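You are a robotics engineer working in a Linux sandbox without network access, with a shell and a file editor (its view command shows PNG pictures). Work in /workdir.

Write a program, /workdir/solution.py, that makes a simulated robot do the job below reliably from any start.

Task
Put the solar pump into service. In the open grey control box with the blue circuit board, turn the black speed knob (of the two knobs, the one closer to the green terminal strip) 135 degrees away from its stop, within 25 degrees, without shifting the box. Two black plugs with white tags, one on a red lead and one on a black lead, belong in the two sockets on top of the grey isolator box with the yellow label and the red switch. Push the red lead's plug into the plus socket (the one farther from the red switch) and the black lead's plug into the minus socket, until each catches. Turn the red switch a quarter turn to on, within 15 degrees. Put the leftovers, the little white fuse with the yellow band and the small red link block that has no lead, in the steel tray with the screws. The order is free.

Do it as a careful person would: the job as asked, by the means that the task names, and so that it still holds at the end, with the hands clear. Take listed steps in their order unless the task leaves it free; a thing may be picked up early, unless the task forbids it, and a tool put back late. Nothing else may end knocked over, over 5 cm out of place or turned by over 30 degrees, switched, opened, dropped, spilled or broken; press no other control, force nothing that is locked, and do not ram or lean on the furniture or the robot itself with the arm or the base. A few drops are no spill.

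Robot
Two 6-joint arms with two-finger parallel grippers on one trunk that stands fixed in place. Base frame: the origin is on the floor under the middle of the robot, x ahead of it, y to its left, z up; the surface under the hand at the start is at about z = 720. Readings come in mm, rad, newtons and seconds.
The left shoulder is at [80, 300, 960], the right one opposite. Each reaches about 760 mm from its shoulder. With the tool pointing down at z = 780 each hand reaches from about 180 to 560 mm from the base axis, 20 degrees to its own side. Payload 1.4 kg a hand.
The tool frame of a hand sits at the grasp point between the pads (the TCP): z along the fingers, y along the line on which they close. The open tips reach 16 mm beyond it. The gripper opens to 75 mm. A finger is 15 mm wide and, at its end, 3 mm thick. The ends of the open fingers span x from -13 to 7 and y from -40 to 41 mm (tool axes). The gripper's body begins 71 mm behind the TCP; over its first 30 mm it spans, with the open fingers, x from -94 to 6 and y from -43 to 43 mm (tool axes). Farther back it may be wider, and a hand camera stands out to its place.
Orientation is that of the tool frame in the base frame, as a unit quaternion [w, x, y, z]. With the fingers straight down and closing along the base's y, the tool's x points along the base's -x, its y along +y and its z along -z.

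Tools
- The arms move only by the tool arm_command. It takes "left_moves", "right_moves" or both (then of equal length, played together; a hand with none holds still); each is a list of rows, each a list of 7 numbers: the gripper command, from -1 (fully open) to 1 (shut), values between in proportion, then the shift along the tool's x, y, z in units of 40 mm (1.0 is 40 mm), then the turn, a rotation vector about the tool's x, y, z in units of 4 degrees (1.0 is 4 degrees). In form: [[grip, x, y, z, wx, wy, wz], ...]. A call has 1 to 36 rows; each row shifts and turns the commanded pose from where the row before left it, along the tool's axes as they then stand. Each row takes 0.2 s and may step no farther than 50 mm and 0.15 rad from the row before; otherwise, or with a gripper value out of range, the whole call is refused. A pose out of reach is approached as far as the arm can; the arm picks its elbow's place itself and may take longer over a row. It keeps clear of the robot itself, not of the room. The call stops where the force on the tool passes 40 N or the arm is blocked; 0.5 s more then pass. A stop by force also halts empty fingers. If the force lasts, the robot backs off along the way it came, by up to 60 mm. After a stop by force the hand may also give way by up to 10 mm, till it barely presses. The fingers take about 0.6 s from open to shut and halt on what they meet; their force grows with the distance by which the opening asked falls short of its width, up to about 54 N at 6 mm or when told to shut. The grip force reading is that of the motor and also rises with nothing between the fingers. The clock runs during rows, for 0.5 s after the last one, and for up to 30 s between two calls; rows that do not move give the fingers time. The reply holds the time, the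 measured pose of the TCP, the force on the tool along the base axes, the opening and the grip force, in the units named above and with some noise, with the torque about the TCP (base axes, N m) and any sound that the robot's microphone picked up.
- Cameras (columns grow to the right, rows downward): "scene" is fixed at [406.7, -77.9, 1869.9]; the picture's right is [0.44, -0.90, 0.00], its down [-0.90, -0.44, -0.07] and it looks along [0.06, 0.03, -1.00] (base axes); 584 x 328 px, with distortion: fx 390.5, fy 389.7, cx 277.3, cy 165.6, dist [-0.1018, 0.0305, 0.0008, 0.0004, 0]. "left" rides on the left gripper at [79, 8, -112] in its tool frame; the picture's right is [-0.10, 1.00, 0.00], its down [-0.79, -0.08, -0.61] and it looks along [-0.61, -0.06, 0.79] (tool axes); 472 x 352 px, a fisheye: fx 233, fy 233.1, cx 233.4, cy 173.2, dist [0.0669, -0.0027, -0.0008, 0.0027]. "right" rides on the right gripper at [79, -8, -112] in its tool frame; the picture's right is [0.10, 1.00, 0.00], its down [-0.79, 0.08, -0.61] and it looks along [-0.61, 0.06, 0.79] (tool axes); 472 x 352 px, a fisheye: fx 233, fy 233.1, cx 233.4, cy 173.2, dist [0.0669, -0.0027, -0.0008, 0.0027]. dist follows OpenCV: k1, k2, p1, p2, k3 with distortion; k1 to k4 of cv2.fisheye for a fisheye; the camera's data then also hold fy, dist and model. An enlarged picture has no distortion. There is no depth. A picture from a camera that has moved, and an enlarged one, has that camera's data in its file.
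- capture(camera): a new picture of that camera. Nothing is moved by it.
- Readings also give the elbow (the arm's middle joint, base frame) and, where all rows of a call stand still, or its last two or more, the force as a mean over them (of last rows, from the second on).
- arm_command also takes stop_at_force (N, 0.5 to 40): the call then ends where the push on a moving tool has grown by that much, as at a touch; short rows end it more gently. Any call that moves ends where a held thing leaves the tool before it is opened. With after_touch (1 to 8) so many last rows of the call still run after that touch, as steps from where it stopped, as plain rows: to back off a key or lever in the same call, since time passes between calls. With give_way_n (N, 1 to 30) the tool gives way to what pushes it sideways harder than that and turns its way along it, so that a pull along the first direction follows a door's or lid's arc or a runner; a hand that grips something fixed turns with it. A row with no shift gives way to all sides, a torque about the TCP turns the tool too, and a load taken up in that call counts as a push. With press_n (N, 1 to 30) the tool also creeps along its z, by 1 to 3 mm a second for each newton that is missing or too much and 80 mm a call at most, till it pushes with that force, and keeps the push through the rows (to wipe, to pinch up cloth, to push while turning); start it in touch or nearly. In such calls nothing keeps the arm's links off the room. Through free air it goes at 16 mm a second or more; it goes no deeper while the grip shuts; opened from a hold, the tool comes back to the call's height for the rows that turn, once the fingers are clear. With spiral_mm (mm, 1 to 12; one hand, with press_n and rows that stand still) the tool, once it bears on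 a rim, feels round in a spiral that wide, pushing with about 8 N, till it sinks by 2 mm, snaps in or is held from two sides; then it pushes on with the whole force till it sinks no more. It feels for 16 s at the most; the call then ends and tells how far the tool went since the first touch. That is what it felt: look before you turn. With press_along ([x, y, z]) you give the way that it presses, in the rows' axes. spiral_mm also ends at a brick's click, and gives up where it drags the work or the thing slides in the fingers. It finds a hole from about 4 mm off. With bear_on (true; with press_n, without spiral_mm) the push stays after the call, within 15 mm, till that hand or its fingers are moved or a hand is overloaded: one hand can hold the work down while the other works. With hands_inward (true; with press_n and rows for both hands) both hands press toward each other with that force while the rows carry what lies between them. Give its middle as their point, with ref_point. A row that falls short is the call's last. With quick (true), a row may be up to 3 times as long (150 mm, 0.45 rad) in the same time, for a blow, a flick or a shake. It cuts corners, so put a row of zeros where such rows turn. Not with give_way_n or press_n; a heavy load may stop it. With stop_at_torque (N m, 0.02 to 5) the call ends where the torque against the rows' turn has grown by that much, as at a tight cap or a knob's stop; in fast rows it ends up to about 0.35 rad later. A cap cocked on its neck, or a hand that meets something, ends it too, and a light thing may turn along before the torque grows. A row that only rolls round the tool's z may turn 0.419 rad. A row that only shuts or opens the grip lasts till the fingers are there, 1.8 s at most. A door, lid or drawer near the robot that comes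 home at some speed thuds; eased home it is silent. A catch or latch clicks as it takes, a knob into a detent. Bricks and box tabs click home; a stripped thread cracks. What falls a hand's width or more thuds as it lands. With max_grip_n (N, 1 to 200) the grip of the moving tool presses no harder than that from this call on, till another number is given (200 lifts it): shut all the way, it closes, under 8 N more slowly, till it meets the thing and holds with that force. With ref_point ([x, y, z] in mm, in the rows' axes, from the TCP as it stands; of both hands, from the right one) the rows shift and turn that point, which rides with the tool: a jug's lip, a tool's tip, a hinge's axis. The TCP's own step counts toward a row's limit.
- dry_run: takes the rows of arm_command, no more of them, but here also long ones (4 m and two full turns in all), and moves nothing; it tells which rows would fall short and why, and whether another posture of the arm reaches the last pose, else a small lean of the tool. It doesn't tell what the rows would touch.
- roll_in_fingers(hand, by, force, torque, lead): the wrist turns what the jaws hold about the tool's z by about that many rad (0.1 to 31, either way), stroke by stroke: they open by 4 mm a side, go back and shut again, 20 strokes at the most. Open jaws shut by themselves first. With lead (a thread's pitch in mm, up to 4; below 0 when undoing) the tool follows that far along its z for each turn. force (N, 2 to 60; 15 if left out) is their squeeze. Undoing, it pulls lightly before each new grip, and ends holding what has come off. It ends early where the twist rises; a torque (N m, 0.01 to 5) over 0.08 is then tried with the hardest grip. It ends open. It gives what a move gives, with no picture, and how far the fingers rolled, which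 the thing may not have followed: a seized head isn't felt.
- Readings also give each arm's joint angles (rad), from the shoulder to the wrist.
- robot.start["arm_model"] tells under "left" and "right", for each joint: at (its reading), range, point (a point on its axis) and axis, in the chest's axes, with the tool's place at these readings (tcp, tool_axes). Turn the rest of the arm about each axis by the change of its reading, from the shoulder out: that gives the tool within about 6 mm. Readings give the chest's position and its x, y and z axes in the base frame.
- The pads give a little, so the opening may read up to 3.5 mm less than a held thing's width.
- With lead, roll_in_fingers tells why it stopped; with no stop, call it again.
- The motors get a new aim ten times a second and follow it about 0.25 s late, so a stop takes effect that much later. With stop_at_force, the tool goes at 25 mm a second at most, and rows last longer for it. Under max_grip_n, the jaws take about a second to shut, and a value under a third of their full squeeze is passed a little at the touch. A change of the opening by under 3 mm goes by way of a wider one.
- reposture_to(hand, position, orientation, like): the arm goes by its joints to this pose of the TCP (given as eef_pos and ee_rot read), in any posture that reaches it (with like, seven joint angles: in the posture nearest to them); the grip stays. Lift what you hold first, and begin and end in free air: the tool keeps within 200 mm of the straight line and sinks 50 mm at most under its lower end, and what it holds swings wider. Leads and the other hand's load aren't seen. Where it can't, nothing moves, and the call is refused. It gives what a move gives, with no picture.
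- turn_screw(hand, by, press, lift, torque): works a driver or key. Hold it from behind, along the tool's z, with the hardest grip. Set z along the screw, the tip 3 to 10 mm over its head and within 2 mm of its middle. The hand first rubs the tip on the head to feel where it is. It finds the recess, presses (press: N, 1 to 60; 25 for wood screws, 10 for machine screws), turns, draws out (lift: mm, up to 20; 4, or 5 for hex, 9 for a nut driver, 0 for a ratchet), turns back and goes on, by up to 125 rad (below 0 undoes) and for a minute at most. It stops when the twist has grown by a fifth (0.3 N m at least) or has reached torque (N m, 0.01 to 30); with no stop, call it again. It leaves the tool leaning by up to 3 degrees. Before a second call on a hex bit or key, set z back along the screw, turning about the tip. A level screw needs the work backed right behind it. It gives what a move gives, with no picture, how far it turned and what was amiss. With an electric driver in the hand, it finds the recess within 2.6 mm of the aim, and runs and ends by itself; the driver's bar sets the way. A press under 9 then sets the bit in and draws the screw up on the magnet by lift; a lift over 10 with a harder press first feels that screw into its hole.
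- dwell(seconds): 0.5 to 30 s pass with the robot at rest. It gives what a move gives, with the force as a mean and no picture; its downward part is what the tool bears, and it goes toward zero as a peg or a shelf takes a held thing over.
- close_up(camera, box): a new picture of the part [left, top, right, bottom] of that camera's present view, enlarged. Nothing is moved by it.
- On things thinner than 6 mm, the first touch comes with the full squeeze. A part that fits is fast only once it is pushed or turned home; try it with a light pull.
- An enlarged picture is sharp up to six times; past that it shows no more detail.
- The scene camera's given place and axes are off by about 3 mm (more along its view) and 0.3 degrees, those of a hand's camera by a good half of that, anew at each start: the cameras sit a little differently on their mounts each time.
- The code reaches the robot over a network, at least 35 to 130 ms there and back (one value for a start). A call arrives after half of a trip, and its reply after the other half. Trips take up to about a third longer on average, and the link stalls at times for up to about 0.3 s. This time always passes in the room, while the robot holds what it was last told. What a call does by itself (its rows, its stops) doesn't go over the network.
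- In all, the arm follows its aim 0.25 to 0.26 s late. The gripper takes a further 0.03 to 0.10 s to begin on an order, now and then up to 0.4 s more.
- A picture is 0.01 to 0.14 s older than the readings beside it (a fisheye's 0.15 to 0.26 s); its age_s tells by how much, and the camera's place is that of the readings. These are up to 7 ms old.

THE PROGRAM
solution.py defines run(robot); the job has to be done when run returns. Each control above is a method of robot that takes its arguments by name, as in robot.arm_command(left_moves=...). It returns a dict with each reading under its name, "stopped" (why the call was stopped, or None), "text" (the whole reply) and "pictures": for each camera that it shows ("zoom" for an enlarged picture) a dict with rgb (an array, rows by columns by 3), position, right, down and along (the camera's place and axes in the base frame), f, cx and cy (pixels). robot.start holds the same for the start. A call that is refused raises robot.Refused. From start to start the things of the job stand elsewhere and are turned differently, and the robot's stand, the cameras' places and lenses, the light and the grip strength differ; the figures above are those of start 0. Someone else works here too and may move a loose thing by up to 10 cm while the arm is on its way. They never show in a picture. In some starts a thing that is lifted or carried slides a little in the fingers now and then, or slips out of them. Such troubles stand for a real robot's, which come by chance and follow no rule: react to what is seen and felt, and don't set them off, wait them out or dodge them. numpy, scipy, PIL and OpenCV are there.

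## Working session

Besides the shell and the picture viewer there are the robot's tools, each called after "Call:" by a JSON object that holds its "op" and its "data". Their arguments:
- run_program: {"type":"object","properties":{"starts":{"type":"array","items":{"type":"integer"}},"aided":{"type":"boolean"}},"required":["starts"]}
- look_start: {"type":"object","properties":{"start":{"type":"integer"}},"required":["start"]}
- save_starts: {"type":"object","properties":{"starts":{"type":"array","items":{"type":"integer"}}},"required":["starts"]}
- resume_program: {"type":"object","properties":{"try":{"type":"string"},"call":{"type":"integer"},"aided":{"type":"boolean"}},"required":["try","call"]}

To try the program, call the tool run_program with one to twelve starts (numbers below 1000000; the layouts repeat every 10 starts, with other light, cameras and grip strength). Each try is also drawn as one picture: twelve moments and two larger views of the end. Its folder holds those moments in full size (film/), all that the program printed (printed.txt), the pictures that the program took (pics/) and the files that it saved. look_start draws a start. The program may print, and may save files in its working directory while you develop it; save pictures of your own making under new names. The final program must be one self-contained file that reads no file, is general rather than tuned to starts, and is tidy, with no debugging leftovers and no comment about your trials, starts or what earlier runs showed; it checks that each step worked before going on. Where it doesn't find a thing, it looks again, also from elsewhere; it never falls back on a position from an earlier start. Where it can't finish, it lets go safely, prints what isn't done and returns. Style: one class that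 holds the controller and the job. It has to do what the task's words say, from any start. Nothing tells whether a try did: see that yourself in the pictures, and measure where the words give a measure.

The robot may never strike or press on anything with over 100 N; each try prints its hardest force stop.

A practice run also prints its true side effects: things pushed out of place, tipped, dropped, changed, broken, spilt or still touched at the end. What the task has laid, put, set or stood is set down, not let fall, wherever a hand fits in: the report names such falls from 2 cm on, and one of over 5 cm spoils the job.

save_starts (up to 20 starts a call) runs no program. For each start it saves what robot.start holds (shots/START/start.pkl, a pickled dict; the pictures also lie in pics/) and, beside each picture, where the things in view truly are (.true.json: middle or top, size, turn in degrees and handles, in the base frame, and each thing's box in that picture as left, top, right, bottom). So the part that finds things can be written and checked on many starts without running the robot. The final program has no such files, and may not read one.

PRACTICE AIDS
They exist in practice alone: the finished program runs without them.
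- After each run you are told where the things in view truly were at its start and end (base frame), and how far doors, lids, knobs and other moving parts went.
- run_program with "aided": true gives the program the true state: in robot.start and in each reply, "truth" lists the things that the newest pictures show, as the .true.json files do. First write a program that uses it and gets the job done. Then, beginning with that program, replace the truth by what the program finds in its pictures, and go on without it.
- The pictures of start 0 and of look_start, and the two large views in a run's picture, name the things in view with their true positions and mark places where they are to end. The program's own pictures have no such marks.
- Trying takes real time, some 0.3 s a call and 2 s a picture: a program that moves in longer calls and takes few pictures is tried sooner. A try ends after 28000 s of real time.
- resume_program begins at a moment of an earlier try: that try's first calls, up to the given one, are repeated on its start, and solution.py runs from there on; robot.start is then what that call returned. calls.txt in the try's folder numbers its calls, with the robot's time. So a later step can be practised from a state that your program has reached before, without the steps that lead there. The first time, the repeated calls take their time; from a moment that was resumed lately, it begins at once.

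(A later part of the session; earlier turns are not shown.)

View /workdir/v/tray_hand_check.png

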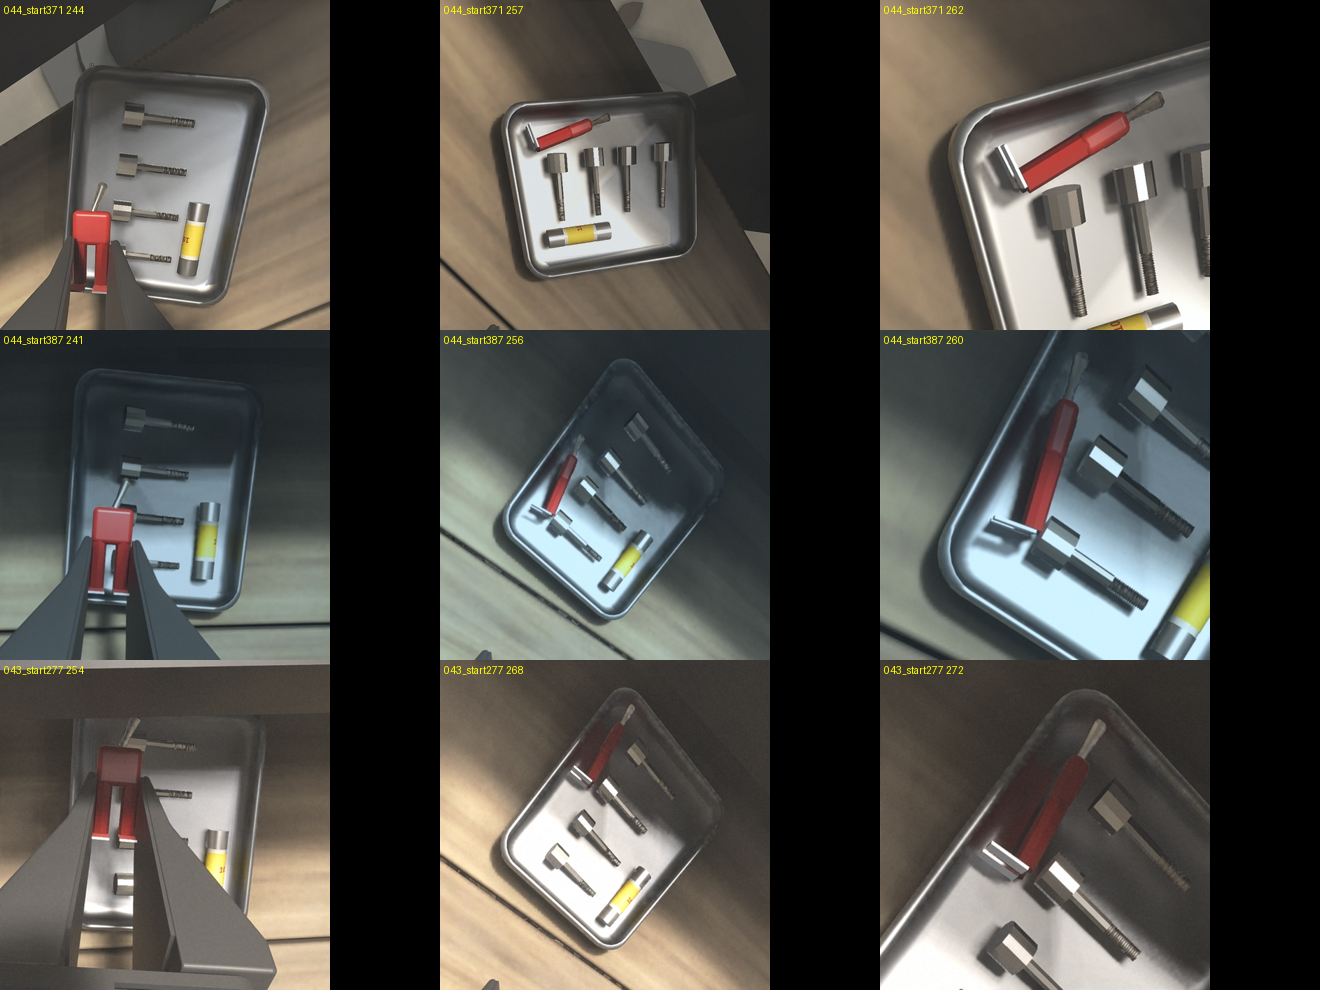

